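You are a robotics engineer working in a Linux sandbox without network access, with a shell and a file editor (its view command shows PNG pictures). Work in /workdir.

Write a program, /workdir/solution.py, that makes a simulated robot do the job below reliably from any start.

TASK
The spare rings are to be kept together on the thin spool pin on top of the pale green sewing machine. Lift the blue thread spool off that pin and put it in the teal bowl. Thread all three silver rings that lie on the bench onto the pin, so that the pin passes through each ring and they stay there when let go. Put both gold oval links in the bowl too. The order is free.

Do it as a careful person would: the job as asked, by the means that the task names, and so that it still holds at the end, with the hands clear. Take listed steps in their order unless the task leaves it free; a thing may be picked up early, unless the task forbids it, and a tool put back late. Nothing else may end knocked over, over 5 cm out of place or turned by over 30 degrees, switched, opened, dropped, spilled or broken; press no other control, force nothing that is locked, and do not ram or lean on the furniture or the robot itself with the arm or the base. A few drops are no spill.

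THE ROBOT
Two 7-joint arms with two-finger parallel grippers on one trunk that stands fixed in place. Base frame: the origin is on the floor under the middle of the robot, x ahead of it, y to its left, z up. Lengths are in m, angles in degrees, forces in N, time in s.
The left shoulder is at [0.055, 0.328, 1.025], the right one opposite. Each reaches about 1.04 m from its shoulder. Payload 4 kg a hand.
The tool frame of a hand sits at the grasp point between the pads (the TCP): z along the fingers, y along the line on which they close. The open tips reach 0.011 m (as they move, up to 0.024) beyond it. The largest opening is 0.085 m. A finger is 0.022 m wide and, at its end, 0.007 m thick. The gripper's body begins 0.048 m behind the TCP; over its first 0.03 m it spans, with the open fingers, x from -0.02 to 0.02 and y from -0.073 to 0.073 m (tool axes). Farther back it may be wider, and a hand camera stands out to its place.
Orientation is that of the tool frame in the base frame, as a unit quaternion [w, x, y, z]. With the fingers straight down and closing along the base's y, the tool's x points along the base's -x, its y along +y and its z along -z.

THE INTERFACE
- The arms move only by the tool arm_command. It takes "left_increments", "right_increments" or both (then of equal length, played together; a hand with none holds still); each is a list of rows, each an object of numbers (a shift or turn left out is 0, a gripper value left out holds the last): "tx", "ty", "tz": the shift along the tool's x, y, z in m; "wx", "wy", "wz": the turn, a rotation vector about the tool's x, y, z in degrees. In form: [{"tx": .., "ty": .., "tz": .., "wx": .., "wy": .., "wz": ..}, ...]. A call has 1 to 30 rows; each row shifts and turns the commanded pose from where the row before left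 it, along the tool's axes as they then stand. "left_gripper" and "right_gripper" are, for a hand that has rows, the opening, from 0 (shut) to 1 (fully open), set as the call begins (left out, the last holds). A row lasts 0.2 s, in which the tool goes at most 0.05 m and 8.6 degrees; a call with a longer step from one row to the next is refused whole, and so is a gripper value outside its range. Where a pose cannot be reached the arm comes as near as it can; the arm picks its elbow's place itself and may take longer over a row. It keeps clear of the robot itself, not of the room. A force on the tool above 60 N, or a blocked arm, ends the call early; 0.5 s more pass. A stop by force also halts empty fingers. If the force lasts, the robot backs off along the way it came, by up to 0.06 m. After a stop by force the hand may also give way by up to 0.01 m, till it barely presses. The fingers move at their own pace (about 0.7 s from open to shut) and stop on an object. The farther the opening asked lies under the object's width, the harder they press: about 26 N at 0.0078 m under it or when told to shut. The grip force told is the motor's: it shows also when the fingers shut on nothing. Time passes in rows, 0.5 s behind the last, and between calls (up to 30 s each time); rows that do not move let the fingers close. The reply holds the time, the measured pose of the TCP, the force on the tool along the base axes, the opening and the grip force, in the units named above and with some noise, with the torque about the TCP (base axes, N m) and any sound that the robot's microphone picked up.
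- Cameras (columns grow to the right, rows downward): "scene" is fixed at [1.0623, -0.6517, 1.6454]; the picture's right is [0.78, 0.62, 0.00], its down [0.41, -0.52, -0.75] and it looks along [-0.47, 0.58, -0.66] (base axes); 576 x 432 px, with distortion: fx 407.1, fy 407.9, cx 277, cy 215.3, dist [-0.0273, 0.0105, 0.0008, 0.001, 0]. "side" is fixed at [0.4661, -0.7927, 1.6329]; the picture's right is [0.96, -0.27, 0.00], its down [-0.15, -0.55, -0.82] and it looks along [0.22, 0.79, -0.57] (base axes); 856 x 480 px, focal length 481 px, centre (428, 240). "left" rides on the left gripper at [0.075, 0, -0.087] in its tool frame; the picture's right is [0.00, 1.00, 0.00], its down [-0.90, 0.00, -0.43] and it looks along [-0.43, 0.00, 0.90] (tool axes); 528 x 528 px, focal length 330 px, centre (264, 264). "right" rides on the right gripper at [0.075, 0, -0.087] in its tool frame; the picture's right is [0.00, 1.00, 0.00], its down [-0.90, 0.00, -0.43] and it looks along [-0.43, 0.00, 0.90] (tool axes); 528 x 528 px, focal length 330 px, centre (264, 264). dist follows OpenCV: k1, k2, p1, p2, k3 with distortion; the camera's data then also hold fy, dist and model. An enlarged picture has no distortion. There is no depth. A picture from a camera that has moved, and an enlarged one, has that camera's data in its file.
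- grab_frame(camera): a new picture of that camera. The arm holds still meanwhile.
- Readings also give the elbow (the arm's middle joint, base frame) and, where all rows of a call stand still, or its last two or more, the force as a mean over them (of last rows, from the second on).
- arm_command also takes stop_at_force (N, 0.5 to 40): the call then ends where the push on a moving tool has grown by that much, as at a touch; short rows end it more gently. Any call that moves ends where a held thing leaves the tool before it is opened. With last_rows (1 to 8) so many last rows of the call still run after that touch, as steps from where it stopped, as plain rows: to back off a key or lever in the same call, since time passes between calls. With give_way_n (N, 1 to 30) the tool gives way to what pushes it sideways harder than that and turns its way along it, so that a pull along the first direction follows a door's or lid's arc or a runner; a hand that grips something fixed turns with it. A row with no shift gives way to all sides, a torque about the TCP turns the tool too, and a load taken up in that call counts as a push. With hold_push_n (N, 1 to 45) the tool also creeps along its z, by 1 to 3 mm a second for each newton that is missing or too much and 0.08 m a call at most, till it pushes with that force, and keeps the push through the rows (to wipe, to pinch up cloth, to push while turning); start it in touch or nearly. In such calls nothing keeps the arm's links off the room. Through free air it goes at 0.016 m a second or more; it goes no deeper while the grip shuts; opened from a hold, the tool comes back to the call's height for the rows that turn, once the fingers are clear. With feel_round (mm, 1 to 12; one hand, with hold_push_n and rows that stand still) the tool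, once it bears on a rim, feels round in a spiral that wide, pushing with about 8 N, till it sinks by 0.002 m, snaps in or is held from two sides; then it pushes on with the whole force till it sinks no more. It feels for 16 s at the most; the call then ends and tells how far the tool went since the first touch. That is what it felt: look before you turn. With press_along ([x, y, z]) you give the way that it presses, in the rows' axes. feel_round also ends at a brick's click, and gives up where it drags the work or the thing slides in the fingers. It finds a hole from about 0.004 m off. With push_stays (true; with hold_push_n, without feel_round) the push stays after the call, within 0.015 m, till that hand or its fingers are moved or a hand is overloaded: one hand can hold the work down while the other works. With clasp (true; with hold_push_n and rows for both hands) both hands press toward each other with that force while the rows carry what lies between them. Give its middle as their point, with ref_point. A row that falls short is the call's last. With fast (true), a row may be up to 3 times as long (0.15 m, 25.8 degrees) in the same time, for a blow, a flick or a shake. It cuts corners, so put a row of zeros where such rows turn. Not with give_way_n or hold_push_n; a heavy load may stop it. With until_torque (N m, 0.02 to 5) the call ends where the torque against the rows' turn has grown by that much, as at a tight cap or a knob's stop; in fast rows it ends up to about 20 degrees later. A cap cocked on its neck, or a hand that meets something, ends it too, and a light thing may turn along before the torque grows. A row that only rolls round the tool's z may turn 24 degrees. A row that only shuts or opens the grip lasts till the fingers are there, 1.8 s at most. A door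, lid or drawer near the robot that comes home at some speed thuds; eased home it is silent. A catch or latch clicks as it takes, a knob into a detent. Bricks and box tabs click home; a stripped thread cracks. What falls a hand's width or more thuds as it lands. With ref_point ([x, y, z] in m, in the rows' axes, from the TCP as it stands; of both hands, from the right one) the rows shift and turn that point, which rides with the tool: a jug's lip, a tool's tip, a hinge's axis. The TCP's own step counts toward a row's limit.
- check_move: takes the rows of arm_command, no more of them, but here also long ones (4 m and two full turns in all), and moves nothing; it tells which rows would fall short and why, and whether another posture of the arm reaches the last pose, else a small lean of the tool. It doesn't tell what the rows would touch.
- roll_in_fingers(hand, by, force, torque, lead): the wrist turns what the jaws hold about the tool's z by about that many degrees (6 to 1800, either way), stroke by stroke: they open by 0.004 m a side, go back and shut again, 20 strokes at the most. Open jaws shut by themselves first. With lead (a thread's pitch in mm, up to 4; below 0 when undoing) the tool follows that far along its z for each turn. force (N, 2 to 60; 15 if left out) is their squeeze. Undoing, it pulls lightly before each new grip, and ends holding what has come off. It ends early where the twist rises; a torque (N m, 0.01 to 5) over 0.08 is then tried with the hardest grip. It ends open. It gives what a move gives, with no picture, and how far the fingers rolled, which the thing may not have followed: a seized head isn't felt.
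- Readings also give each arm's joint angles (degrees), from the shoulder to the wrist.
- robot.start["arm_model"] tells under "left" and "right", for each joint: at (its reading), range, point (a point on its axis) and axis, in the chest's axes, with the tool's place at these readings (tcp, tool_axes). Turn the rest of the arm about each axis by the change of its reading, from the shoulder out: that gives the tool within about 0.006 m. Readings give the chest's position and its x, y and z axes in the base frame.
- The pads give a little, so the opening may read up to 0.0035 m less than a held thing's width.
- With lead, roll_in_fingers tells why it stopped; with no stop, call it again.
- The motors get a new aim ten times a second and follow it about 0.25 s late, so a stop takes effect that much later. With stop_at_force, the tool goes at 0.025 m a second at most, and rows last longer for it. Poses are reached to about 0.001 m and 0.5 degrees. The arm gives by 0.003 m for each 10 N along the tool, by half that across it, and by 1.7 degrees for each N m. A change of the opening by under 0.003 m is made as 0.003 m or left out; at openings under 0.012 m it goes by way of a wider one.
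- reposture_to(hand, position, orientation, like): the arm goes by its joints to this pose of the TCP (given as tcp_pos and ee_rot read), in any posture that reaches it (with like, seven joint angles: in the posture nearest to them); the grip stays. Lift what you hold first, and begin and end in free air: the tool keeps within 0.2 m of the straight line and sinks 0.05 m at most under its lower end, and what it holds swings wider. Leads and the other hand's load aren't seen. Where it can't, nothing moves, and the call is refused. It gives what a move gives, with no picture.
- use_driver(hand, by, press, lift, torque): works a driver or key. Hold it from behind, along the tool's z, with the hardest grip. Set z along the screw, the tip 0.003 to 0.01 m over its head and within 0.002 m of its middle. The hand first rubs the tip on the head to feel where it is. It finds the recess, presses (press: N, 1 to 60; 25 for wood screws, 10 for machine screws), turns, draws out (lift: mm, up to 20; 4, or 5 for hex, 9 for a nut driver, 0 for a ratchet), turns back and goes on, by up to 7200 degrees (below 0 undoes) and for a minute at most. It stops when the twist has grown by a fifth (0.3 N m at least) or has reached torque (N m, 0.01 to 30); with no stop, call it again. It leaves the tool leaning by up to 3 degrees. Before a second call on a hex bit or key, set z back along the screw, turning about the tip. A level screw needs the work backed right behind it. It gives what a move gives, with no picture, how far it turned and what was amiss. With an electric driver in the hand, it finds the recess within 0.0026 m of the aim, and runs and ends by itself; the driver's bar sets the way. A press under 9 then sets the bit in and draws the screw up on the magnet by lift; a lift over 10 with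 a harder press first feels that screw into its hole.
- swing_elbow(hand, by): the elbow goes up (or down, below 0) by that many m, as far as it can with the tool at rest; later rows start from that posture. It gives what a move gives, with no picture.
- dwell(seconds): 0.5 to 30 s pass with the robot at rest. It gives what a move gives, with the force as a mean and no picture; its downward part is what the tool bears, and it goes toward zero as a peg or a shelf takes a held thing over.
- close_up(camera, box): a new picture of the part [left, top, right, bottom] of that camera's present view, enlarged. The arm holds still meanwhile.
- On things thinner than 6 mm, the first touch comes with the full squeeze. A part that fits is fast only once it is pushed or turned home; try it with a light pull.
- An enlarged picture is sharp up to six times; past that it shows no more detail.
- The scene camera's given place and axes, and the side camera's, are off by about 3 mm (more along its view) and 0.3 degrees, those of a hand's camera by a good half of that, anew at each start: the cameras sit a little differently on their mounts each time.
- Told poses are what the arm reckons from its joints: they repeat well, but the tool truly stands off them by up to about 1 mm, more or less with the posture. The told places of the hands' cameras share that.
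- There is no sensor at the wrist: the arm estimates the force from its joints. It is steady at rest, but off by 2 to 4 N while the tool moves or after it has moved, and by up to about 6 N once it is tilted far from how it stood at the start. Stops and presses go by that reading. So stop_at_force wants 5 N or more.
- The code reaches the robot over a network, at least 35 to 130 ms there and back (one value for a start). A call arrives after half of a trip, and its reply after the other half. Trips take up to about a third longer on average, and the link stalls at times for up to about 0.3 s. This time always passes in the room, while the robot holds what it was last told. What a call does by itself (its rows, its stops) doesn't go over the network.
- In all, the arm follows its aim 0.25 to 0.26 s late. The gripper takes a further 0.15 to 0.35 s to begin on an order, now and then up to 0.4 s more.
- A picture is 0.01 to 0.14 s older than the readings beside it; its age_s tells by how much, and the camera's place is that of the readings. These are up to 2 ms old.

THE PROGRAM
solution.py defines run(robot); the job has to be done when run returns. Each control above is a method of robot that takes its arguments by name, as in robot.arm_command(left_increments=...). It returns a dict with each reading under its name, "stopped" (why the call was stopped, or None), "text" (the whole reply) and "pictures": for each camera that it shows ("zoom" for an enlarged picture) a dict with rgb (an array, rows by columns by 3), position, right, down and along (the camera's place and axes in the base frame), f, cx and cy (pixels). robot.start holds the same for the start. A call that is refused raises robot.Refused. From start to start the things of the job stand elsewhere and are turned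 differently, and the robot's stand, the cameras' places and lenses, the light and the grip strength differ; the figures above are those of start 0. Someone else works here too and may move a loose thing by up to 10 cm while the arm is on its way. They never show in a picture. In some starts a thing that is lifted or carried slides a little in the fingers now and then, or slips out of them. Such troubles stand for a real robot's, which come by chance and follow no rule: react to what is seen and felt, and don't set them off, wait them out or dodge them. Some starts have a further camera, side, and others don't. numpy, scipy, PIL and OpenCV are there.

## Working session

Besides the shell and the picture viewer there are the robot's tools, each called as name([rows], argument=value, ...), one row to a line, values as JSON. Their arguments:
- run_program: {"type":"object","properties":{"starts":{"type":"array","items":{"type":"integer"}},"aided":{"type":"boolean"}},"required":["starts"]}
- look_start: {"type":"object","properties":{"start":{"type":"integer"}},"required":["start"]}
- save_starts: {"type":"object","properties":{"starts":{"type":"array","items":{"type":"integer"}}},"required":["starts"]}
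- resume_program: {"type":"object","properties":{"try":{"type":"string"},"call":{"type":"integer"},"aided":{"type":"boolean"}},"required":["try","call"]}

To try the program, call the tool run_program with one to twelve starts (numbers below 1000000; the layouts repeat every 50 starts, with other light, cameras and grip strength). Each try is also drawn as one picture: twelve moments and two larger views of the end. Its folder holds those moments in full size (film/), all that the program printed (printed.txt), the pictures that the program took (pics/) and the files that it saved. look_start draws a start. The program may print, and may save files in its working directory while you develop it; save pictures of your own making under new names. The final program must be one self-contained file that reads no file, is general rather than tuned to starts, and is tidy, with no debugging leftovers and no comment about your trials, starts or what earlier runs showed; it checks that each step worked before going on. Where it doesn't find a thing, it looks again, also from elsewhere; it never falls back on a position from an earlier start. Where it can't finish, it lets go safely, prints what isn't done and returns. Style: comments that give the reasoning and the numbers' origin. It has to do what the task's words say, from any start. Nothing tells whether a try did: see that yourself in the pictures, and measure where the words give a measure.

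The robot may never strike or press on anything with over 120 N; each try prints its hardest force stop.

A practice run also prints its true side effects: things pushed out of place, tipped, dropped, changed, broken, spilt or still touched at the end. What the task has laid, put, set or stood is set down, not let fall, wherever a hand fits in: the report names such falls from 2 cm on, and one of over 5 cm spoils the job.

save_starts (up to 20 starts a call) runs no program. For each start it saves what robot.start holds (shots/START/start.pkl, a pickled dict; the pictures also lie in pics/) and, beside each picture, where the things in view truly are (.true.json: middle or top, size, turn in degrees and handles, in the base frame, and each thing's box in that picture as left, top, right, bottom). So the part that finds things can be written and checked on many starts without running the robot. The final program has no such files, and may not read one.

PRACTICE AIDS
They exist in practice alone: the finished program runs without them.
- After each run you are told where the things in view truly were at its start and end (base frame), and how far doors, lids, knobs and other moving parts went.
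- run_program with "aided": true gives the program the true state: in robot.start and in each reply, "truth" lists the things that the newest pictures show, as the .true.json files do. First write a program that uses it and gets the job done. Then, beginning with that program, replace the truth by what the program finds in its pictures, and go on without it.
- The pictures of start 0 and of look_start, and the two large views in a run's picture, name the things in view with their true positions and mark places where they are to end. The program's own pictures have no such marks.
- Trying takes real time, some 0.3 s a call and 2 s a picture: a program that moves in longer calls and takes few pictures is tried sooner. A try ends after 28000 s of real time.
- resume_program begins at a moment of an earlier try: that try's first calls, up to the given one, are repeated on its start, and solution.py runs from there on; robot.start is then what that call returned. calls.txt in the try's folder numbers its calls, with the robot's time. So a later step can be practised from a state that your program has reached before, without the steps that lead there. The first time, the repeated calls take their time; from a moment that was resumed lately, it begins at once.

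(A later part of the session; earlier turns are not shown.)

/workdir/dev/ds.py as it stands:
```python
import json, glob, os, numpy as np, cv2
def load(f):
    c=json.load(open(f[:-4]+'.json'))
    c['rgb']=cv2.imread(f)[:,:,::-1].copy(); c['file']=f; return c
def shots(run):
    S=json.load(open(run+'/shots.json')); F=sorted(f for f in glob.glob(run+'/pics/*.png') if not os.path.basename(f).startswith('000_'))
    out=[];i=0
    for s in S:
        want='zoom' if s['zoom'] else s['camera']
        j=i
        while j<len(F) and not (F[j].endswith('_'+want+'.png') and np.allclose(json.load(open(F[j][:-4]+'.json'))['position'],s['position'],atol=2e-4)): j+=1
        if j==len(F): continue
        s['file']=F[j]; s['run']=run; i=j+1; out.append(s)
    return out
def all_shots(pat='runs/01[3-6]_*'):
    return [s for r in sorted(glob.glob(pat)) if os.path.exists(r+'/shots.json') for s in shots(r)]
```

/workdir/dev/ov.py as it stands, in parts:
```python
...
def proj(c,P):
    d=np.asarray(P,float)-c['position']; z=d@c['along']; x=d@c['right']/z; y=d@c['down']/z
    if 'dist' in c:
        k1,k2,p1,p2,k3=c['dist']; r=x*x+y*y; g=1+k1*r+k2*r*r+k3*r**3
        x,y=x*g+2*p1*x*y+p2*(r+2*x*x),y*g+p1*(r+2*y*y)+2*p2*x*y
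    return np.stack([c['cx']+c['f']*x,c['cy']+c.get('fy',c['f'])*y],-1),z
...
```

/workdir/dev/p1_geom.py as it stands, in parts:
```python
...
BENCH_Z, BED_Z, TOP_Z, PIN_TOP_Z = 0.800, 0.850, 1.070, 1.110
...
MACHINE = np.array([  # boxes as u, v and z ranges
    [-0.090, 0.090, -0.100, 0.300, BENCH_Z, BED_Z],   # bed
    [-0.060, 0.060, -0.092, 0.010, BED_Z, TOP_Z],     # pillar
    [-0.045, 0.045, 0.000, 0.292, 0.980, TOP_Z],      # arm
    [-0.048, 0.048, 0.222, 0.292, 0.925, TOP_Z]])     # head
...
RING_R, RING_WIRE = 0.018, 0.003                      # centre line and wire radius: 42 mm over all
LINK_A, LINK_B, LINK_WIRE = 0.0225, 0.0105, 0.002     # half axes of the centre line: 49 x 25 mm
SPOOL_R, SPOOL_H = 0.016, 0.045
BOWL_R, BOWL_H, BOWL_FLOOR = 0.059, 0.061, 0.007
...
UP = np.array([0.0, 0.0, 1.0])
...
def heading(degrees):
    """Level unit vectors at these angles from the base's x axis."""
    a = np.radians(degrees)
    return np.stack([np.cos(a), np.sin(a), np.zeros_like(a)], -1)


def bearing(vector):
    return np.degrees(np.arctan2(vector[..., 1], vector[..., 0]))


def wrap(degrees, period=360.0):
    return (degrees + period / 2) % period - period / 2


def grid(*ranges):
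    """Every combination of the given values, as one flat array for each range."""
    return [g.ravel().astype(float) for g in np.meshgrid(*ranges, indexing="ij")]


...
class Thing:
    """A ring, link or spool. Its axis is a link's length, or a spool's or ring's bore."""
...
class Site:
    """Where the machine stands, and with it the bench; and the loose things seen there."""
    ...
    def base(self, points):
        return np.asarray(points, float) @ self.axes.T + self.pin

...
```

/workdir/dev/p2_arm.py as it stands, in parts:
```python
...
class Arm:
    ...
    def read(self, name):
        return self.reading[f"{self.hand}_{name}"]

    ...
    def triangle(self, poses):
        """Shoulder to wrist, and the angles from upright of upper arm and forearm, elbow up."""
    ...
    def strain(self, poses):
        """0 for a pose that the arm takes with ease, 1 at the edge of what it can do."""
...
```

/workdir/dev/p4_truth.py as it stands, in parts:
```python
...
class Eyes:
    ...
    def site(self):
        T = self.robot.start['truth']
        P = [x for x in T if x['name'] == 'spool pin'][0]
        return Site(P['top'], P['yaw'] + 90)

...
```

View /tmp/m.png

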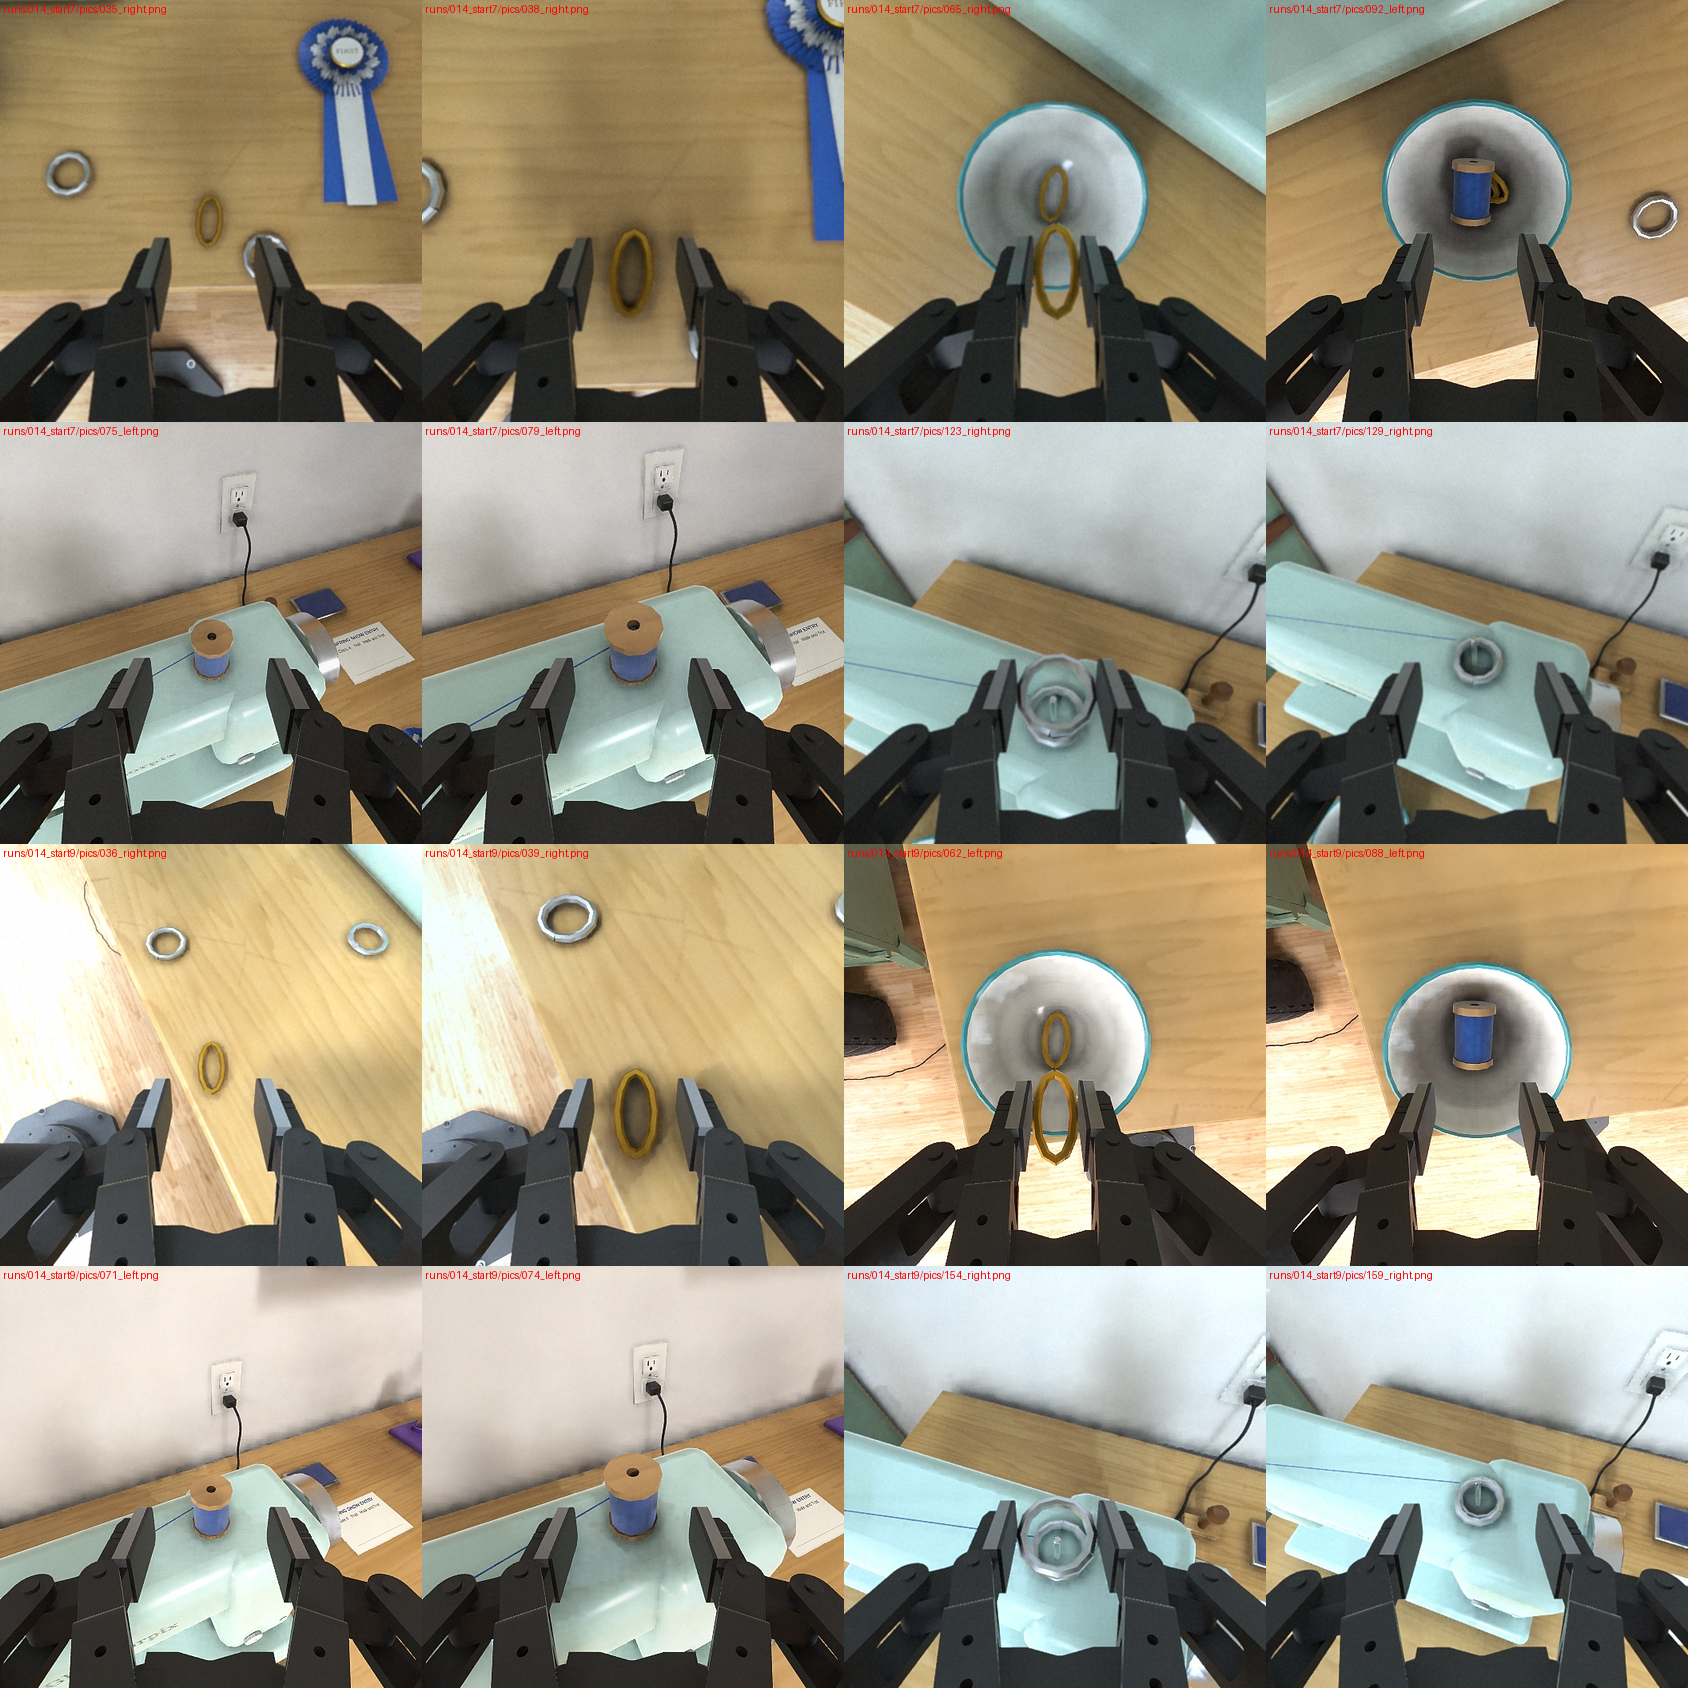

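```bash
cd /workdir; cat > dev/t_col.py <<'E'
import sys; sys.path.insert(0,'dev')
from ds import *
import pickle
exec(open('dev/p1_geom.py').read())
from ov import proj
def feats(rgb):
    L=np.log(cv2.GaussianBlur(rgb.astype(np.float32),(0,0),0.6)+10)
    return np.dstack([L.mean(2),L[...,2]-L[...,:2].mean(2),L[...,1]-L[...,0]])
def samp(c,F,P):
    c={k:(np.array(v) if isinstance(v,list) else v) for k,v in c.items()}
    uv,z=proj(c,P); uv=uv-0.5; ok=(z>0)&(uv[:,0]>1)&(uv[:,1]>1)&(uv[:,0]<F.shape[1]-2)&(uv[:,1]<(300 if F.shape[1]==528 else F.shape[0]-2))
    if ok.mean()<0.8: return None
    return np.median([ndimage.map_coordinates(F[...,k],uv[ok].T[::-1],order=1) for k in range(3)],axis=1)
import collections
R=collections.defaultdict(list)
def collect(c,T,cam,pin):
    F=feats(c['rgb']); site=Site(pin['top'],pin['yaw']+90)
    a=heading(np.arange(0,360,15.))
    def add(k,P):
        v=samp(c,F,P)
        if v is not None: R[cam,k].append(v)
    add('mint top',site.base([[u,v,TOP_Z] for u in (-.025,.025) for v in (.08,.14,.2)]))
    add('mint front',site.base([[-.06,v,z] for z in (.94,.97,1.0) for v in (-.06,-.03)]))
    add('mint bed',site.base([[-.075,v,BED_Z] for v in (.05,.1,.15,.2)]))
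    for t in T:
        if 'centre' not in t: continue
        p=np.array(t['centre'])
        if t['name']=='harness ring' and p[2]<0.81: add('ring',p+RING_R*a); add('wood',p+0.03*a)
        if t['name']=='hook link' and p[2]<0.8035:
            ax=heading(float(t['yaw'])); add('link',p+LINK_A*a[:,:1]*ax+LINK_B*a[:,1:2]*np.cross(UP,ax))
        if t['name']=='bowl': add('rim',p*[1,1,0]+0.059*a+UP*0.860); add('inside',p*[1,1,0]+0.048*a+UP*0.860)
        if t['name']=='thread spool' and p[2]>1.08 and p[2]<1.095:
            d=np.array(c['position'])-p; d[2]=0; d/=np.linalg.norm(d)
            add('blue',p+0.014*d+np.outer([-.008,-.004,0],UP)); add('flange',p+0.009*a+0.0225*UP)
for d in sorted(glob.glob('shots/*')):
    for cam in ('scene','side'):
        f=f'{d}/pics/000_{cam}.png'
        if not os.path.exists(f): continue
        T=json.load(open(f[:-4]+'.true.json')); T=T if isinstance(T,list) else T.get('things',T)
        pin=[t for t in T if t['name']=='spool pin']
        if pin: collect(load(f),T,cam,pin[0])
pins={}
A=all_shots()
for s in A:
    for t in s['truth']:
        if t['name']=='spool pin': pins[s['run']]=t
for s in A:
    if s['tag'] in ('survey',): collect(load(s['file']),s['truth'],'survey',pins[s['run']])
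    if s['tag'] in ('pre ring','pre link','pre spool','after pin ring','after bowl link'): collect(load(s['file']),s['truth'],'close',pins[s['run']])
for k in sorted(R):
    v=np.array(R[k]); q=np.percentile(v,[2,50,98],axis=0)
    print('%-7s %-10s n%3d'%(*k,len(v)),' lum',q[:,0].round(2),' b',q[:,1].round(2),' g',q[:,2].round(2))
S=pickle.load(open('shots/0/start.pkl','rb'))
exec(open('dev/p2_arm.py').read())
class Rb: start=S
a=Arm(Rb,'left'); print(a.upper,a.fore,a.palm,a.shoulder)
for r,z,t in [(.38,1.19,25),(.45,1.2,0),(.47,1.22,0),(.5,1.2,10),(.5,1.22,0),(.53,1.16,27),(.53,1.07,27)]:
    p=np.array([*(a.shoulder+r*heading(35.))[:2],z,35,t]); print(r,z,t,np.degrees(a.triangle(p)[1:]).round(),a.strain(p))
for s in A:
    if s['run'].endswith('014_start7') and s['tag'] in('pre link','hover'): print(s['tag'],[t['centre'] for t in s['truth'] if t['name']=='hook link']); 
    if s['run'].endswith('014_start7') and s['tag']=='hover': break
E
python3 dev/t_col.py
```

```text
close   blue       n  2  lum [4.78 4.92 5.06]  b [-0.53 -0.46 -0.39]  g [-0.26 -0.22 -0.17]
close   flange     n 12  lum [4.65 4.86 5.03]  b [-0.57 -0.51 -0.42]  g [-0.28 -0.25 -0.18]
close   inside     n  6  lum [5.04 5.19 5.31]  b [-0.14 -0.09  0.04]  g [-0.03 -0.02  0.07]
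close   link       n 21  lum [4.4  4.56 4.66]  b [-1.14 -0.93 -0.65]  g [-0.31 -0.25 -0.17]
close   mint bed   n  9  lum [5.18 5.34 5.55]  b [-0.06 -0.01  0.11]  g [0.08 0.11 0.17]
close   mint front n  1  lum [5.48 5.48 5.48]  b [0.08 0.08 0.08]  g [0.14 0.14 0.14]
close   mint top   n 11  lum [5.13 5.26 5.46]  b [-0.05 -0.01  0.13]  g [0.1  0.13 0.21]
close   rim        n  5  lum [4.8  5.06 5.28]  b [-0.01  0.13  0.22]  g [0.1  0.33 0.4 ]
close   ring       n 32  lum [4.62 4.95 5.25]  b [-0.44 -0.13  0.04]  g [-0.22 -0.06  0.11]
close   wood       n 30  lum [4.79 4.94 5.33]  b [-0.63 -0.52 -0.08]  g [-0.27 -0.21  0.03]
scene   blue       n 60  lum [3.74 4.16 4.68]  b [0.19 0.51 0.7 ]  g [0.08 0.26 0.39]
scene   flange     n 60  lum [4.69 4.86 4.97]  b [-0.58 -0.45 -0.32]  g [-0.29 -0.22 -0.14]
scene   inside     n 60  lum [4.78 5.02 5.34]  b [-0.17 -0.07  0.03]  g [-0.08 -0.01  0.06]
scene   link       n120  lum [4.43 4.64 4.85]  b [-0.83 -0.68 -0.47]  g [-0.33 -0.25 -0.17]
scene   mint bed   n 60  lum [4.87 5.23 5.41]  b [-0.11 -0.01  0.08]  g [0.04 0.11 0.18]
scene   mint front n 60  lum [4.6  5.23 5.4 ]  b [-0.21 -0.06  0.04]  g [-0.04  0.07  0.16]
scene   mint top   n 60  lum [4.99 5.18 5.3 ]  b [-0.1  -0.    0.07]  g [0.05 0.12 0.17]
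scene   rim        n 60  lum [4.64 4.96 5.15]  b [-0.21 -0.08  0.01]  g [-0.06  0.02  0.11]
scene   ring       n180  lum [4.46 4.79 5.08]  b [-0.54 -0.32 -0.13]  g [-0.26 -0.15 -0.04]
scene   wood       n180  lum [4.53 4.84 5.  ]  b [-0.65 -0.52 -0.41]  g [-0.3  -0.23 -0.14]
side    blue       n 60  lum [3.84 4.21 4.69]  b [0.28 0.58 0.76]  g [0.14 0.32 0.47]
side    flange     n 60  lum [4.68 4.83 4.99]  b [-0.59 -0.48 -0.38]  g [-0.3  -0.23 -0.16]
side    inside     n 60  lum [4.8  5.11 5.37]  b [-0.2  -0.07 -0.  ]  g [-0.09 -0.01  0.05]
side    link       n120  lum [4.22 4.62 4.88]  b [-0.91 -0.71 -0.54]  g [-0.35 -0.25 -0.19]
side    mint bed   n 60  lum [4.95 5.24 5.4 ]  b [-0.14 -0.01  0.05]  g [0.01 0.13 0.19]
side    mint front n 60  lum [4.94 5.21 5.49]  b [-0.22 -0.06  0.03]  g [-0.06  0.08  0.15]
side    mint top   n 60  lum [5.   5.15 5.33]  b [-0.12 -0.02  0.04]  g [0.02 0.12 0.17]
side    rim        n 60  lum [4.63 4.93 5.18]  b [-0.19 -0.05  0.05]  g [-0.09  0.03  0.18]
side    ring       n180  lum [4.41 4.77 5.17]  b [-0.52 -0.29 -0.09]  g [-0.26 -0.14 -0.05]
side    wood       n180  lum [4.57 4.81 5.02]  b [-0.66 -0.55 -0.33]  g [-0.34 -0.23 -0.11]
survey  inside     n 16  lum [4.95 5.18 5.34]  b [-0.1  -0.07  0.03]  g [-0.05 -0.02  0.07]
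survey  link       n 32  lum [4.34 4.53 4.77]  b [-1.03 -0.84 -0.74]  g [-0.32 -0.26 -0.21]
survey  mint bed   n 37  lum [5.17 5.41 5.5 ]  b [-0.06 -0.    0.05]  g [0.09 0.12 0.16]
survey  mint front n 37  lum [5.24 5.45 5.54]  b [-0.08 -0.02  0.09]  g [0.08 0.13 0.18]
survey  rim        n  4  lum [4.88 4.95 5.04]  b [-0.06  0.13  0.16]  g [0.07 0.28 0.29]
survey  ring       n122  lum [4.72 5.07 5.36]  b [-0.34 -0.11  0.03]  g [-0.17 -0.03  0.05]
survey  wood       n 99  lum [4.78 5.03 5.2 ]  b [-0.63 -0.54 -0.38]  g [-0.25 -0.21 -0.11]
0.4208380805012779 0.31443228205767926 0.30950027463638863 [0.0601 0.3302 1.0248]
0.38 1.19 25 [-9. 85.] 0.0
0.45 1.2 0 [21. 73.] 0.7900589478312809
0.47 1.22 0 [26. 67.] 1.2283793825298763
0.5 1.2 10 [20. 74.] 0.037064414089788555
0.5 1.22 0 [32. 62.] 1.5291188694234705
0.53 1.16 27 [10. 91.] 0.0
0.53 1.07 27 [ 12. 107.] 0.0
pre link [[0.533, -0.112, 0.802], [0.577, 0.176, 0.802]]
hover [[0.566, -0.184, 0.802], [0.577, 0.176, 0.802]]
```

```bash
cd /workdir; cat > dev/p4_see.py <<'E'


# ---------------------------------------------------------------------------
# Seeing. Each thing has a known shape and rests on a known surface, so it is found
# by trying places for it and scoring, up to 1, how well the picture agrees.
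#
# Colours are logarithms, so that shade leaves them alone and a colour cast only
# shifts them: brightness, blue over yellow, and green over red. Measured:
#           wood    ring    link    machine   bowl's rim   thread
#   blue   -0.54   -0.11   -0.84     0.00       0.13        0.55
#   green  -0.21   -0.03   -0.26     0.12       0.28        0.30
# ---------------------------------------------------------------------------
LIGHT, BLUE, GREEN = range(3)
# Half axes of a loop, and how far beside it the background is read.
LOOPS = {"ring": (RING_R, RING_R, 0.007), "link": (LINK_A, LINK_B, 0.0055), "bowl": (BOWL_R, BOWL_R, 0.009)}
SEEN = 0.5   # the least score of a find


class View:
    """A picture with its camera."""

    def __init__(self, picture):
        self.origin = np.array(picture["position"], float)
        self.axes = np.column_stack([picture[name] for name in ("right", "down", "along")])
        self.focal = np.array([picture["f"], picture.get("fy", picture["f"])])
        self.middle = np.array([picture["cx"], picture["cy"]]) - 0.5
        self.radial = picture.get("dist", (0, 0))[:2]   # the other terms stay under a pixel
        logs = np.log(cv2.GaussianBlur(np.asarray(picture["rgb"], np.float32), (0, 0), 0.6) + 10)
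        self.colour = np.dstack([logs.mean(2), logs[..., 2] - logs[..., :2].mean(2), logs[..., 1] - logs[..., 0]])

    def pixels(self, points):
        local = (points - self.origin) @ self.axes
        flat = local[..., :2] / np.maximum(local[..., 2:], 0.01)
        square = np.minimum((flat ** 2).sum(-1, keepdims=True), 2)
        return flat * (1 + self.radial[0] * square + self.radial[1] * square ** 2) * self.focal + self.middle

    def shows(self, points):
        pixels = self.pixels(points)
        return ((pixels > 0) & (pixels < self.colour.shape[1::-1])).all(-1)

    def point_at(self, pixel, height):
        ray = self.axes @ [*((pixel - self.middle) / self.focal), 1]
        return self.origin + ray * (height - self.origin[2]) / min(ray[2], -0.01)

    def sample(self, points):
        """The colours at a table of points, channel by channel."""
        pixels = self.pixels(points).astype(np.float32)
        colours = cv2.remap(self.colour, pixels, None, cv2.INTER_LINEAR, borderMode=cv2.BORDER_REPLICATE)
        return np.ascontiguousarray(np.moveaxis(colours, -1, 0))


def level_grid(middle, half, pitch):
    """A table of points round middle, out to half along x and y."""
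    x, y = (np.arange(-count, count + 1) * pitch for count in np.ceil(np.broadcast_to(half, 2) / pitch))
    return middle + np.stack(np.broadcast_arrays(x[:, None], y, 0), -1)


def peak_weights(scores, depth=0.03):
    """Weights for a mean over the top of a peak, which is steadier than its very best place."""
    weights = np.maximum(scores - scores.max() + depth, 0)
    return weights / weights.sum()


def loop_evidence(kind, inner, wire, outer):
    """How far a spot looks like a piece of the loop, from its colour and those on its two sides.
    Each contrast is measured by about half of what a blurred camera leaves of it."""
    if kind == "link":   # gold is yellower than anything that it can lie on
        return np.tanh((np.minimum(inner[BLUE], outer[BLUE]) - wire[BLUE]) / 0.15)
    if kind == "bowl":   # teal against the white inside; the outer wall is teal too
        teal = np.minimum(wire[GREEN] - np.maximum(inner[GREEN], -0.05), wire[GREEN] - outer[GREEN] + 0.15)
        return np.tanh(np.maximum(teal, 0) / 0.12)
    # A ring differs from what lies on both sides of it, and that is one and the same surface.
    ridge = np.tensordot(np.float32([0.15, 1, 4]), (wire - inner) * (wire - outer), 1)
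    step = np.hypot(*(inner - outer)[BLUE:])
    tint = np.hypot(*wire[BLUE:]) - np.maximum(np.hypot(*outer[BLUE:]), 0.2)   # and it is greyer than that
    return np.tanh(np.maximum(np.sqrt(np.maximum(ridge, 0)) - 0.5 * step - np.maximum(tint, 0), 0) / 0.2)


def loop_scores(view, kind, middle, half, pitch, yaws):
    """The places round middle, and for each yaw the score of a level loop at each of them."""
    a, b, aside = LOOPS[kind]
    places = level_grid(middle, half, pitch)
    patch = view.sample(level_grid(middle, np.add(half, a + aside + 2 * pitch), pitch))
    margin = (np.array(patch.shape[1:]) - places.shape[:2]) // 2

    def beside(offset):
        x, y = margin + np.round([offset.real / pitch, offset.imag / pitch]).astype(int)
        return patch[:, x:x + places.shape[0], y:y + places.shape[1]]

    turn = np.radians(np.arange(0, 360, 18))
    wire, normal = a * np.cos(turn) + 1j * b * np.sin(turn), np.exp(1j * np.arctan2(a * np.sin(turn), b * np.cos(turn)))
    return places, np.array([
        sum(loop_evidence(kind, *(beside((point + side * aside * out) * spin) for side in (-1, 0, 1)))
            for point, out in zip(wire, normal)) / len(turn) for spin in np.exp(1j * np.radians(yaws))])


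def find_loops(view, kind, middle, half, allowed=lambda points: True, least=SEEN):
    """Rings, links or bowls' rims at the height of middle and within half of it, the best first."""
    yaws = np.arange(0, 180, 15) if kind == "link" else np.zeros(1)
    places, scores = loop_scores(view, kind, middle, half, 0.0015, yaws)
    best = scores.max(0)
    peaks = np.argwhere((best == ndimage.maximum_filter(best, 13)) & (best > 0.8 * least))
    found = []
    for x, y in sorted(peaks, key=lambda peak: -best[tuple(peak)])[:12]:
        if not (view.shows(places[x, y]) and allowed(places[x, y])):
            continue
        fine_yaws = yaws[scores[:, x, y].argmax()] + (np.arange(-12, 13, 3) if kind == "link" else np.zeros(1))
        near, fine = loop_scores(view, kind, places[x, y], 0.004, 0.0005, fine_yaws)
        weights = peak_weights(fine)
        axis = heading(weights.sum((1, 2)) @ fine_yaws) if kind == "link" else UP
        if fine.max() > least:
            found.append(Thing(kind, np.tensordot(weights.sum(0), near, 2), axis, fine.max()))
    return sorted(found, key=lambda thing: -thing.score)


def spool_scores(view, centres, axis):
    """Scores for a spool with this axis: blue all over the near side of its thread, which
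    is 29 mm thick and 37 mm long, not blue just beside that, and wood on its flanges."""
    sight = view.origin - centres
    side = np.cross(axis, sight)
    side /= np.linalg.norm(side, axis=-1, keepdims=True)
    front, end = np.cross(side, axis), np.sign(sight @ axis)[:, None] * axis

    def blueness(radius, angles, lengths):
        angle, length = grid(np.radians(angles), lengths)
        spots = np.column_stack([radius * np.cos(angle), radius * np.sin(angle), length])
        return view.sample(centres[:, None] + spots @ np.stack([front, side, end], 1))[BLUE]

    thread = np.tanh((blueness(0.0145, (-62, -35, 0, 35, 62), (-0.016, -0.008, 0, 0.007, 0.013)) - 0.1) / 0.15)
    beside = np.tanh((blueness(0.0175, (-90, 90), (-0.016, -0.008, 0, 0.008, 0.016)) - 0.1) / 0.15)
    flanges = np.hstack([blueness(SPOOL_R, (-40, 0, 40), (-0.021, 0.021)),
                         blueness(0.0135, np.arange(0, 360, 45), (SPOOL_H / 2,))])
    wood = np.tanh((-0.15 - flanges) / 0.15)
    return np.minimum(thread.mean(1), (thread.mean(1) - beside.mean(1) + wood.mean(1)) / 3)


def find_spools(view, middle, half, allowed=lambda points: True, least=SEEN, lying=True):
    """The same for the spool, standing or lying on the surface on which middle is."""
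    found = []
    for axis in [UP, *heading(np.arange(0.0, 180, 12))][:None if lying else 1]:
        spool = Thing("spool", middle, axis, 0)
        places = level_grid(middle + spool.half_height * UP, half, 0.003)
        places = places[ndimage.maximum_filter(view.sample(places)[BLUE], 9) > 0.25]
        places = places[view.shows(places) & allowed(places)][:30000]
        if len(places):
            near = level_grid(places[spool_scores(view, places, axis).argmax()], 0.005, 0.0005).reshape(-1, 3)
            scores = spool_scores(view, near, axis)
            spool.centre, spool.score = peak_weights(scores) @ near, scores.max()
            found.append(spool)
    return sorted((spool for spool in found if spool.score > least), key=lambda spool: -spool.score)[:1]


def find_machine(views, guess=None):
    """The site at which the machine's outline covers the most pale green in all the
    views, and the share of that outline that is pale green. The guess is refined; without
    one, each large green patch is tried."""
    corners = np.array([list(itertools.product(*box.reshape(3, 2))) for box in MACHINE])
    # Wood counts against a place. What is dark is the cabinet or a finger, and counts for nothing.
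    greens = [np.clip((view.colour[..., GREEN] + 0.04) / 0.12, -1, 1.0 * (view.colour[..., LIGHT] > 4.6))
              for view in views]

    def site_at(place):   # place holds the bed's middle and the yaw, which hardly affect each other
        return Site(place[:2] - MACHINE[0, 2:4].mean() * heading(place[2] + 90)[:2], place[2])

    def cover(place):
        green, area = 0, 1
        for view, picture in zip(views, greens):
            mask = np.zeros(picture.shape, np.uint8)
            for box in view.pixels(site_at(place).base(corners)):
                cv2.fillConvexPoly(mask, cv2.convexHull((16 * box).astype(np.int32)), 1, shift=4)
            green, area = green + picture[mask > 0].sum(), area + np.count_nonzero(mask)
        return green, area

    if guess:
        places = [np.array([*guess.base([0, MACHINE[0, 2:4].mean(), 0])[:2], guess.yaw])]
    else:
        places = []
        for view, picture in zip(views, greens):
            _, _, stats, centres = cv2.connectedComponentsWithStats(np.uint8(cv2.blur(picture, (9, 9)) > 0.7))
            for index in 1 + np.argsort(-stats[1:, cv2.CC_STAT_AREA])[:3]:
                point = view.point_at(centres[index], (BED_Z + TOP_Z) / 2)
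                if np.hypot(*point[:2]) < 1.3:   # within reach, and with its front to the robot
                    places += [np.array([point[0] + x, point[1] + y, bearing(point) + turn]) for x, y, turn
                               in zip(*grid((-0.04, 0, 0.04), (-0.04, 0, 0.04), np.arange(-75, 76, 15)))]
    if not places:
        return None, 0
    place = max(places, key=lambda place: cover(place)[0])
    for size in (1, 0.3):
        simplex = place + size * np.vstack([np.zeros(3), np.diag([0.02, 0.02, 6])])
        place = optimize.minimize(lambda place: -cover(place)[0], place, method="Nelder-Mead", options={
            "initial_simplex": simplex, "maxfev": 80}).x
    return site_at(place), np.divide(*cover(place))
E
cat > dev/t_mach.py <<'E'
import sys,time; sys.path.insert(0,'dev')
from ds import *
for p in ('p1_geom','p4_see'): exec(open(f'dev/{p}.py').read())
def err(site,pin):
    T=Site(pin['top'],pin['yaw']+90); return np.array([*(T.local(site.pin)[:2]*1000),wrap(site.yaw-T.yaw)])
E=[];t0=time.time()
for d in sorted(glob.glob('shots/*')):
    f=f'{d}/pics/000_scene.png'
    T=json.load(open(f[:-4]+'.true.json')); pin=[t for t in T if t['name']=='spool pin'][0]
    site,sc=find_machine([View(load(f))]); e=err(site,pin); E.append([*e,sc])
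    if np.abs(e[:2]).max()>12 or abs(e[2])>3 or sc<0.6: print(d,e.round(1),round(sc,2))
E=np.array(E); print('scene',len(E),'mean',E.mean(0).round(2),'sd',E.std(0).round(2),'min',E.min(0).round(2),'max',E.max(0).round(2),(time.time()-t0)/len(E))
A=all_shots('runs/01[34]_*')
for run in sorted({s['run'] for s in A}):
    pin=[t for s in A if s['run']==run for t in s['truth'] if t['name']=='spool pin'][0]
    site,sc=find_machine([View(load(run+'/pics/000_scene.png'))]); e0=err(site,pin)
    V=[View(load(s['file'])) for s in A if s['run']==run and s['tag']=='survey'][:2]
    site,sc=find_machine(V,site); s2,sc2=find_machine(V)
    out=''
    for s in A:
        if s['run']==run and s['tag'] in('pre spool','hover spool','pre spool zoom'):
            F=find_spools(View(load(s['file'])),site.pin+TOP_Z*UP,0.03,lying=False,least=0.1)
            out+=' | %s %.2f'%((F[0].centre[:2]-pin['top'][:2]).round(4)*1000,F[0].score) if F else ' | none'
    print(run[5:],e0.round(1),err(site,pin).round(1),round(sc,2),err(s2,pin).round(0),out)
E
python3 dev/t_mach.py
```

```text
Traceback (most recent call last):
  File "/workdir/dev/t_mach.py", line 9, in <module>
    T=json.load(open(f[:-4]+'.true.json')); pin=[t for t in T if t['name']=='spool pin'][0]
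                                                                 ~^^^^^^^^
TypeError: string indices must be integers, not 'str'
```

```bash
cd /workdir; sed -i "s/T=json.load(open(f\[:-4\]+'.true.json')); pin=/T=json.load(open(f[:-4]+'.true.json'))['things']; pin=/" dev/t_mach.py; python3 dev/t_mach.py
```

```text
shots/0 [ 2.7 11.4  0.6] 0.54
shots/1 [ 2.8 18.6  0.5] 0.69
shots/10 [  7.8 -12.4   0.9] 0.87
shots/11 [-7.  21.9  0. ] 0.62
shots/12 [-3.7  9.3  0.4] 0.44
shots/13 [-6.4 23.3 -0.6] 0.57
shots/14 [-672.7   87.6   68.6] 0.83
shots/16 [-6.3 22.9 -1.2] 0.44
shots/18 [ 4.5 11.1  0.4] 0.57
shots/19 [-952.7 -795.8  -65.7] 0.89
shots/2 [-2.6  9.4  0.7] 0.35
shots/2002 [6.8 4.8 0.4] 0.55
shots/23 [ 1.5 24.1 -0.4] 0.49
shots/27 [ 15.6 312.3  -9.7] 0.36
shots/28 [ 2.2 22.9 -0.8] 0.58
shots/29 [ 5.2 37.8 -0.4] 0.56
shots/3003 [ 4.5  8.  -0.3] 0.46
shots/31 [-6.4 11.9 -2.2] 0.56
shots/33 [-3.9 12.2 -3.1] 0.68
shots/34 [ 2.7  8.7 -2. ] 0.57
shots/4 [-3.3  8.1 -0.3] 0.57
shots/4022 [ 9.8 21.6 -3.3] 0.58
shots/43 [-4.8  9.6  0.3] 0.56
shots/44 [161.9 874.1  27.9] 0.89
shots/49 [3.1 8.6 0.3] 0.51
shots/50 [ 5.  13.6 -1. ] 0.53
shots/5023 [-1.6 13.7  0.3] 0.56
shots/6 [6.4 7.  0.2] 0.45
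shots/6028 [-0.9 14.4 -1.3] 0.66
shots/7 [ 0.2 14.5 -0.5] 0.62
shots/72 [1.6 0.7 0. ] 0.49
shots/73 [-2.3 14.6  0.3] 0.47
shots/8 [2.1 5.  0.9] 0.54
shots/9 [-3.2  8.6  0.1] 0.55
scene 60 mean [-23.79  14.23   0.33   0.66] sd [1.5021e+02 1.5804e+02 1.2880e+01 1.5000e-01] min [-9.5270e+02 -7.9578e+02 -6.5670e+01  3.5000e-01] max [161.91 874.06  68.6    0.89] 0.09699641068776449
013_start0 [ 2.7 11.4  0.6] [8.7 2.5 0.1] 0.91 [9. 3. 0.]  | [1.2 1.6] 0.63 | [0.7 2. ] 0.80
013_start28 [ 2.2 22.9 -0.8] [4.7 5.  0.3] 0.87 [5. 5. 0.]  | none | none
014_start22 [ 0.2  7.3 -1.1] [ 3.8  1.6 -0.1] 0.94 [ 4.  2. -0.]  | none | none | none
014_start23 [ 1.5 24.1 -0.4] [ 6.6 -0.2  0.2] 0.9 [ 7. -0.  0.] 
014_start4 [-3.3  8.1 -0.3] [ 7.4  3.  -0.1] 0.86 [7. 3. 0.]  | [1.3 2.8] 0.64 | [1.3 2.9] 0.77 | [1.2 2.5] 0.63
014_start5 [ 3.7 -4.3  1. ] [2.6 0.9 0.1] 0.9 [3. 1. 0.]  | [1.  0.7] 0.14 | [0.7 0.5] 0.31 | [2.1 0.5] 0.15
014_start6 [6.4 7.  0.2] [ 6.  -0.2  0.5] 0.85 [ 6. -2.  1.]  | [ 0.4 -1.2] 0.47 | [ 0.4 -1.4] 0.60 | [ 0.2 -1.2] 0.51
014_start7 [ 0.2 14.5 -0.5] [ 4.3  0.6 -0. ] 0.92 [ 5.  1. -0.]  | [1.8 0.3] 0.50 | [1.8 0.6] 0.69 | [1.9 0.7] 0.54
014_start8 [2.1 5.  0.9] [7.9 0.9 0.4] 0.89 [8. 1. 0.]  | [0.9 0.5] 0.42 | [ 1.2 -0.1] 0.61 | [0.7 0.3] 0.37
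014_start9 [-3.2  8.6  0.1] [ 4.3 -0.8  0.3] 0.9 [ 4. -1.  0.]  | [-1.   0.6] 0.59 | [-0.9  0.6] 0.71 | [-0.9  0.3] 0.67
```

```bash
cd /workdir; python3 - <<'E'
import sys; sys.path.insert(0,'dev')
from ds import *
for p in ('p1_geom','p4_see'): exec(open(f'dev/{p}.py').read())
rows=[[],[],[]]
for n in (14,19,27,44):
    c=load(f'shots/{n}/pics/000_scene.png'); v=View(c)
    g=np.clip((v.colour[..., GREEN] + 0.04) / 0.12, -1, 1.0 * (v.colour[..., LIGHT] > 4.6))
    rows[0].append(cv2.resize(c['rgb'],(400,300))); rows[1].append(cv2.resize(np.dstack([(g*127+128).astype(np.uint8)]*3),(400,300)))
A=all_shots('runs/01[34]_*')
for r,tag in (('014_start22','pre spool'),('014_start22','pre spool zoom'),('014_start5','pre spool zoom'),('014_start4','pre spool zoom')):
    s=[s for s in A if s['run'].endswith(r) and s['tag']==tag][0]; im=load(s['file'])['rgb']; h=im.shape[0]
    rows[2].append(cv2.resize(im[h//8:h-h//8],(400,300)))
cv2.imwrite('/tmp/m.png',np.vstack([np.hstack(r) for r in rows])[:,:,::-1])
E
```

```text
(no output)
```

View /tmp/m.png

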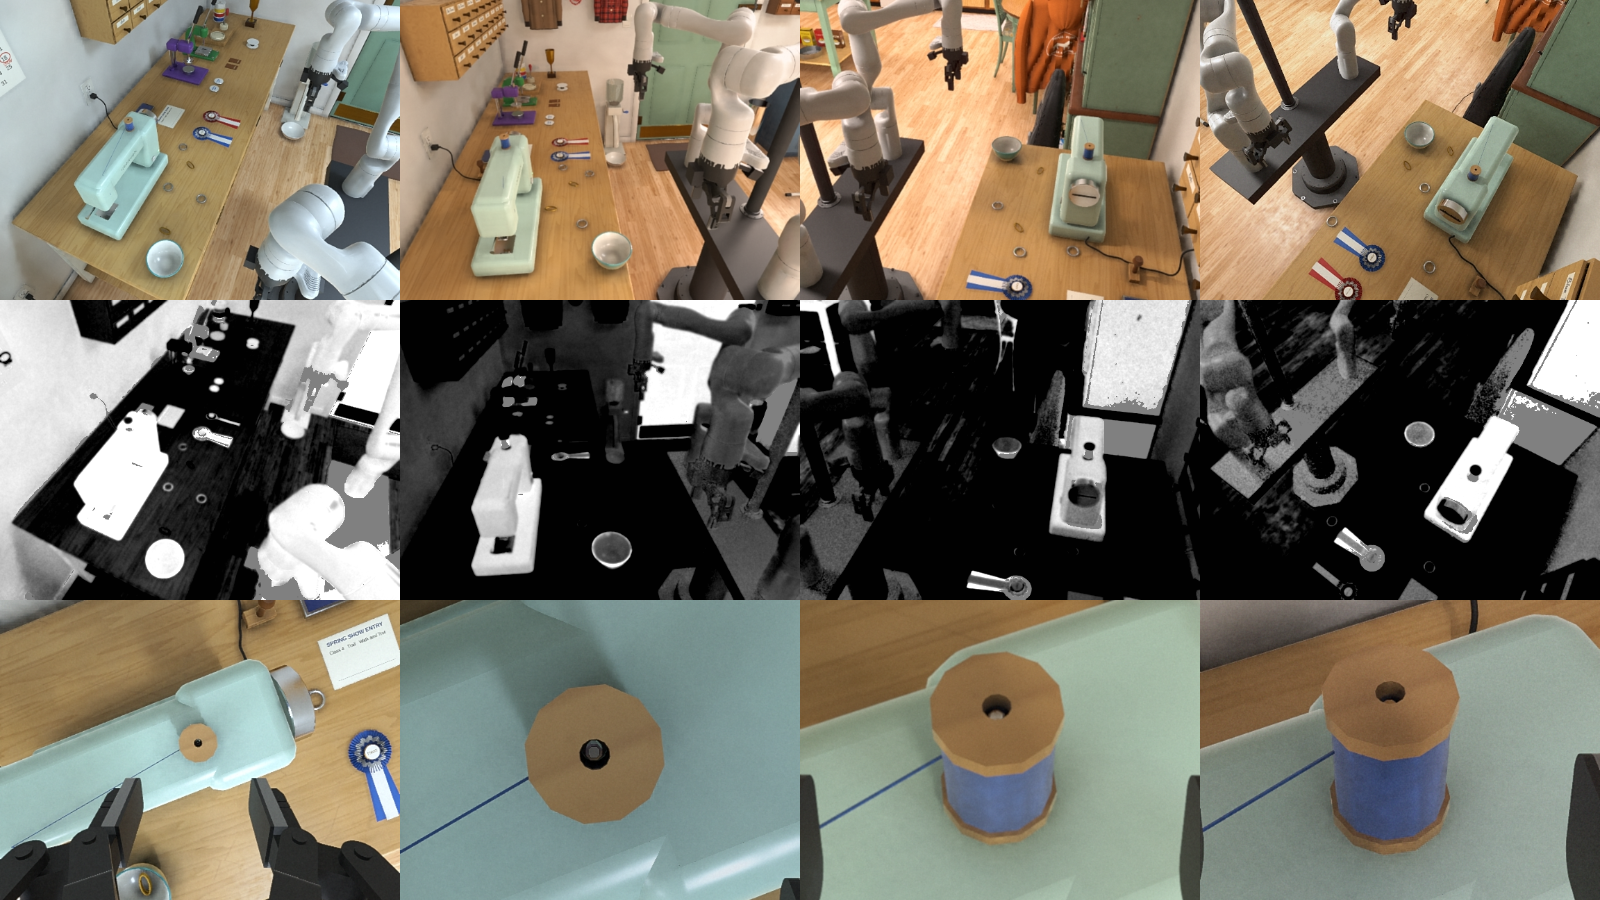

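```bash
cd /workdir; python3 - <<'E'
s=open('dev/p4_see.py').read()
i=s.index('def find_machine')
s=s[:i]+'''def find_machine(views, guess=None):
    """The site at which the machine's outline is pale green within and not green round
    about, and its score. A guess is refined; without one, each large green patch is tried."""
    corners = np.array([list(itertools.product(*box.reshape(3, 2))) for box in MACHINE])
    wider = corners + 0.04 * np.sign(corners - corners.mean(1, keepdims=True)) * [1, 1, 0.5]
    # From -1 for wood to 1. What is dark is the cabinet or a finger, and counts for nothing.
    greens = [np.clip((view.colour[..., GREEN] + 0.06) / 0.12, -1, 1.0 * (view.colour[..., LIGHT] > 4.6))
              for view in views]

    def site_at(place):   # place holds the bed's middle and the yaw, which hardly affect each other
        return Site(place[:2] - MACHINE[0, 2:4].mean() * heading(place[2] + 90)[:2], place[2])

    def score(place):
        site, sums, areas = site_at(place), np.zeros(2), np.full(2, 1000.0)   # a mere sliver is to score low
        for view, green in zip(views, greens):
            zones = np.zeros(green.shape, np.uint8)
            for zone, boxes in enumerate((wider, corners), 1):
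                for box in view.pixels(site.base(boxes)):
                    cv2.fillConvexPoly(zones, cv2.convexHull((16 * box).astype(np.int32)), zone, shift=4)
            for zone in (0, 1):
                values = green[zones == zone + 1]
                sums[zone], areas[zone] = sums[zone] + values.sum(), areas[zone] + len(values)
        return np.diff(sums / areas)[0] / 2

    def refined(place):
        for size in (1, 0.3):
            simplex = place + size * np.vstack([np.zeros(3), np.diag([0.02, 0.02, 6])])
            place = optimize.minimize(lambda place: -score(place), place, method="Nelder-Mead", options={
                "initial_simplex": simplex, "maxfev": 80}).x
        return place

    places = [np.array([*guess.base([0, MACHINE[0, 2:4].mean(), 0])[:2], guess.yaw])] if guess else []
    for view, green in zip(views, greens if guess is None else ()):
        _, _, stats, centres = cv2.connectedComponentsWithStats(np.uint8(cv2.blur(green, (9, 9)) > 0.7))
        for index in 1 + np.argsort(-stats[1:, cv2.CC_STAT_AREA])[:6]:
            point = view.point_at(centres[index], (BED_Z + TOP_Z) / 2)
            if stats[index, cv2.CC_STAT_AREA] > 500 and np.hypot(*point[:2]) < 1.4:   # within reach,
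                near = grid((-0.05, 0, 0.05), (-0.05, 0, 0.05), np.arange(-75, 76, 15))   # its front to the robot
                places.append(max(np.column_stack(near) + [*point[:2], bearing(point)], key=score))
    if not places:
        return None, 0
    place = max(map(refined, places), key=score)
    DEBUG[:] = sorted([(round(score(p), 2), p.round(2)) for p in map(refined, places)], key=lambda x: -x[0]) if DEBUG is not None else []
    return site_at(place), score(place)
'''
s=s.replace('''LOOPS = {"ring": (RING_R, RING_R, 0.007), "link": (LINK_A, LINK_B, 0.0055), "bowl": (BOWL_R, BOWL_R, 0.009)}''','''LOOPS = {"ring": (RING_R, RING_R, 0.007), "link": (LINK_A, LINK_B, 0.0055), "bowl": (BOWL_R, BOWL_R, 0.009),
         "bore": (0.0055, 0.0055, 0.003)}''')
s=s.replace('''    if kind == "bowl":   #''','''    if kind == "bore":   # a standing spool's wooden top, round the dark, colourless hole of 7 mm
        hole = np.minimum(wire[LIGHT], outer[LIGHT]) - inner[LIGHT] + inner[BLUE] - wire[BLUE]
        return np.tanh(np.maximum(hole, 0) / 0.5) * (np.maximum(wire[BLUE], outer[BLUE]) < -0.25)
    if kind == "bowl":   #''')
open('dev/p4_see.py','w').write(s)
s=open('dev/t_mach.py').read()
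s=s.replace("def err","DEBUG=[]\ndef err",1)
s=s.replace("E.append([*e,sc])","other=max([0]+[x for x,p in DEBUG if np.linalg.norm(p[:2]-DEBUG[0][1][:2])>0.05]); E.append([*e,sc,other])")
s=s.replace("np.abs(e[:2]).max()>12 or abs(e[2])>3 or sc<0.6: print(d,e.round(1),round(sc,2))","np.abs(e[:2]).max()>20 or abs(e[2])>3 or sc<0.55 or other>sc-0.15: print(d,e.round(1),round(sc,2),other)")
s=s.replace("find_spools(View(load(s['file'])),site.pin+TOP_Z*UP,0.03,lying=False,least=0.1)","find_loops(View(load(s['file'])),'bore',site.pin+(TOP_Z+SPOOL_H)*UP,0.03,least=0.1)").replace("F[0].score) if F","F[0].score)+(' (%.2f)'%F[1].score if len(F)>1 else '') if F")
open('dev/t_mach.py','w').write("import numpy as np; np.set_printoptions(suppress=True)\n"+s)
E
python3 dev/t_mach.py
```

```text
shots/11 [-6.1 12.9  0.7] 0.51 0
shots/12 [-3.8  2.8  0.2] 0.53 0
shots/16 [-6.4  2.2 -0.5] 0.55 0
shots/2 [-2.9  5.2  0.4] 0.46 0
shots/22 [-10.3   2.1  -2.7] 0.55 0.26
shots/27 [-1.3 -7.3  0.1] 0.46 0
shots/28 [ 1.7 19.9 -1.3] 0.53 0.24
shots/29 [ 3.9 19.8  0.9] 0.54 0.2
shots/33 [-5.3  7.5 -3.4] 0.7 0.29
shots/4022 [ 6.7 11.9 -3.5] 0.65 0.23
shots/48 [-0.1  3.6 -0.4] 0.62 0.48
scene 60 mean [ 0.12  2.48 -0.09  0.67  0.22] sd [4.27 6.79 0.99 0.11 0.18] min [-10.32 -10.96  -3.53   0.46   0.  ] max [ 9.23 19.86  1.65  0.86  0.5 ] 0.3942296504974365
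013_start0 [3.1 8.  0.5] [ 5.6  1.5 -0.5] 0.9 [ 6.  2. -1.]  | [0.9 1.5] 0.92 (0.29) | [1.3 1.4] 0.89 (0.34)
013_start28 [ 1.7 19.9 -1.3] [ 2.7  2.6 -0.1] 0.85 [ 3.  3. -0.]  | [-1.6  0.9] 0.97 (0.21) | [-1.7  0.7] 0.98 (0.23)
014_start22 [-10.3   2.1  -2.7] [ 2.1  0.1 -0.7] 0.78 [ 2.  0. -1.]  | [-0.7  1.9] 0.98 (0.23) | [-0.7  1.6] 0.99 (0.25) | [-0.3  1.6] 0.99 (0.25)
014_start23 [ 1.7  6.3 -0.1] [ 5.5 -1.1 -0.2] 0.89 [ 6. -1. -0.] 
014_start4 [-2.9  3.7  0. ] [ 6.1  1.7 -0.1] 0.89 [ 6.  1. -0.]  | [0.3 2.8] 0.89 (0.29) | [0.5 2.5] 0.86 (0.37) | [0.2 2.6] 0.88 (0.33)
014_start5 [ 1.3 -3.7  0.1] [ 0.2 -0.9 -0.2] 0.89 [ 0. -2. -0.]  | [-1.2  1.1] 0.85 (0.22) | [-1.   1.2] 0.83 (0.28) | [-1.   1.3] 0.86 (0.36)
014_start6 [6.8 1.3 0.2] [ 3.6 -2.7  0.2] 0.88 [ 4. -3. -0.]  | [-1.1 -0.9] 0.84 (0.26) | [-1.  -0.9] 0.88 (0.33) | [-1.7 -0.7] 0.81 (0.32)
014_start7 [ 0.3 12.  -0.3] [ 4.6 -0.7 -0.4] 0.78 [ 4. -1. -0.]  | [1.4 0.5] 0.96 (0.25) | [1.7 0.4] 0.86 (0.28) | [1.4 0.7] 0.95 (0.38)
014_start8 [3.2 0.5 1.2] [ 5.8 -0.9 -0.1] 0.89 [ 6.  0. -0.]  | [-0.1  0.6] 0.83 (0.26) | [0.1 0.3] 0.87 (0.35) | [-0.6  0.5] 0.84 (0.30)
014_start9 [-3.7  5.3  0.1] [ 3.6 -1.5  0.3] 0.81 [ 4. -1.  0.]  | [-2.2  1. ] 0.95 (0.34) | [-1.8  0.9] 0.89 (0.38) | [-2.7  1.2] 0.91 (0.34)
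```

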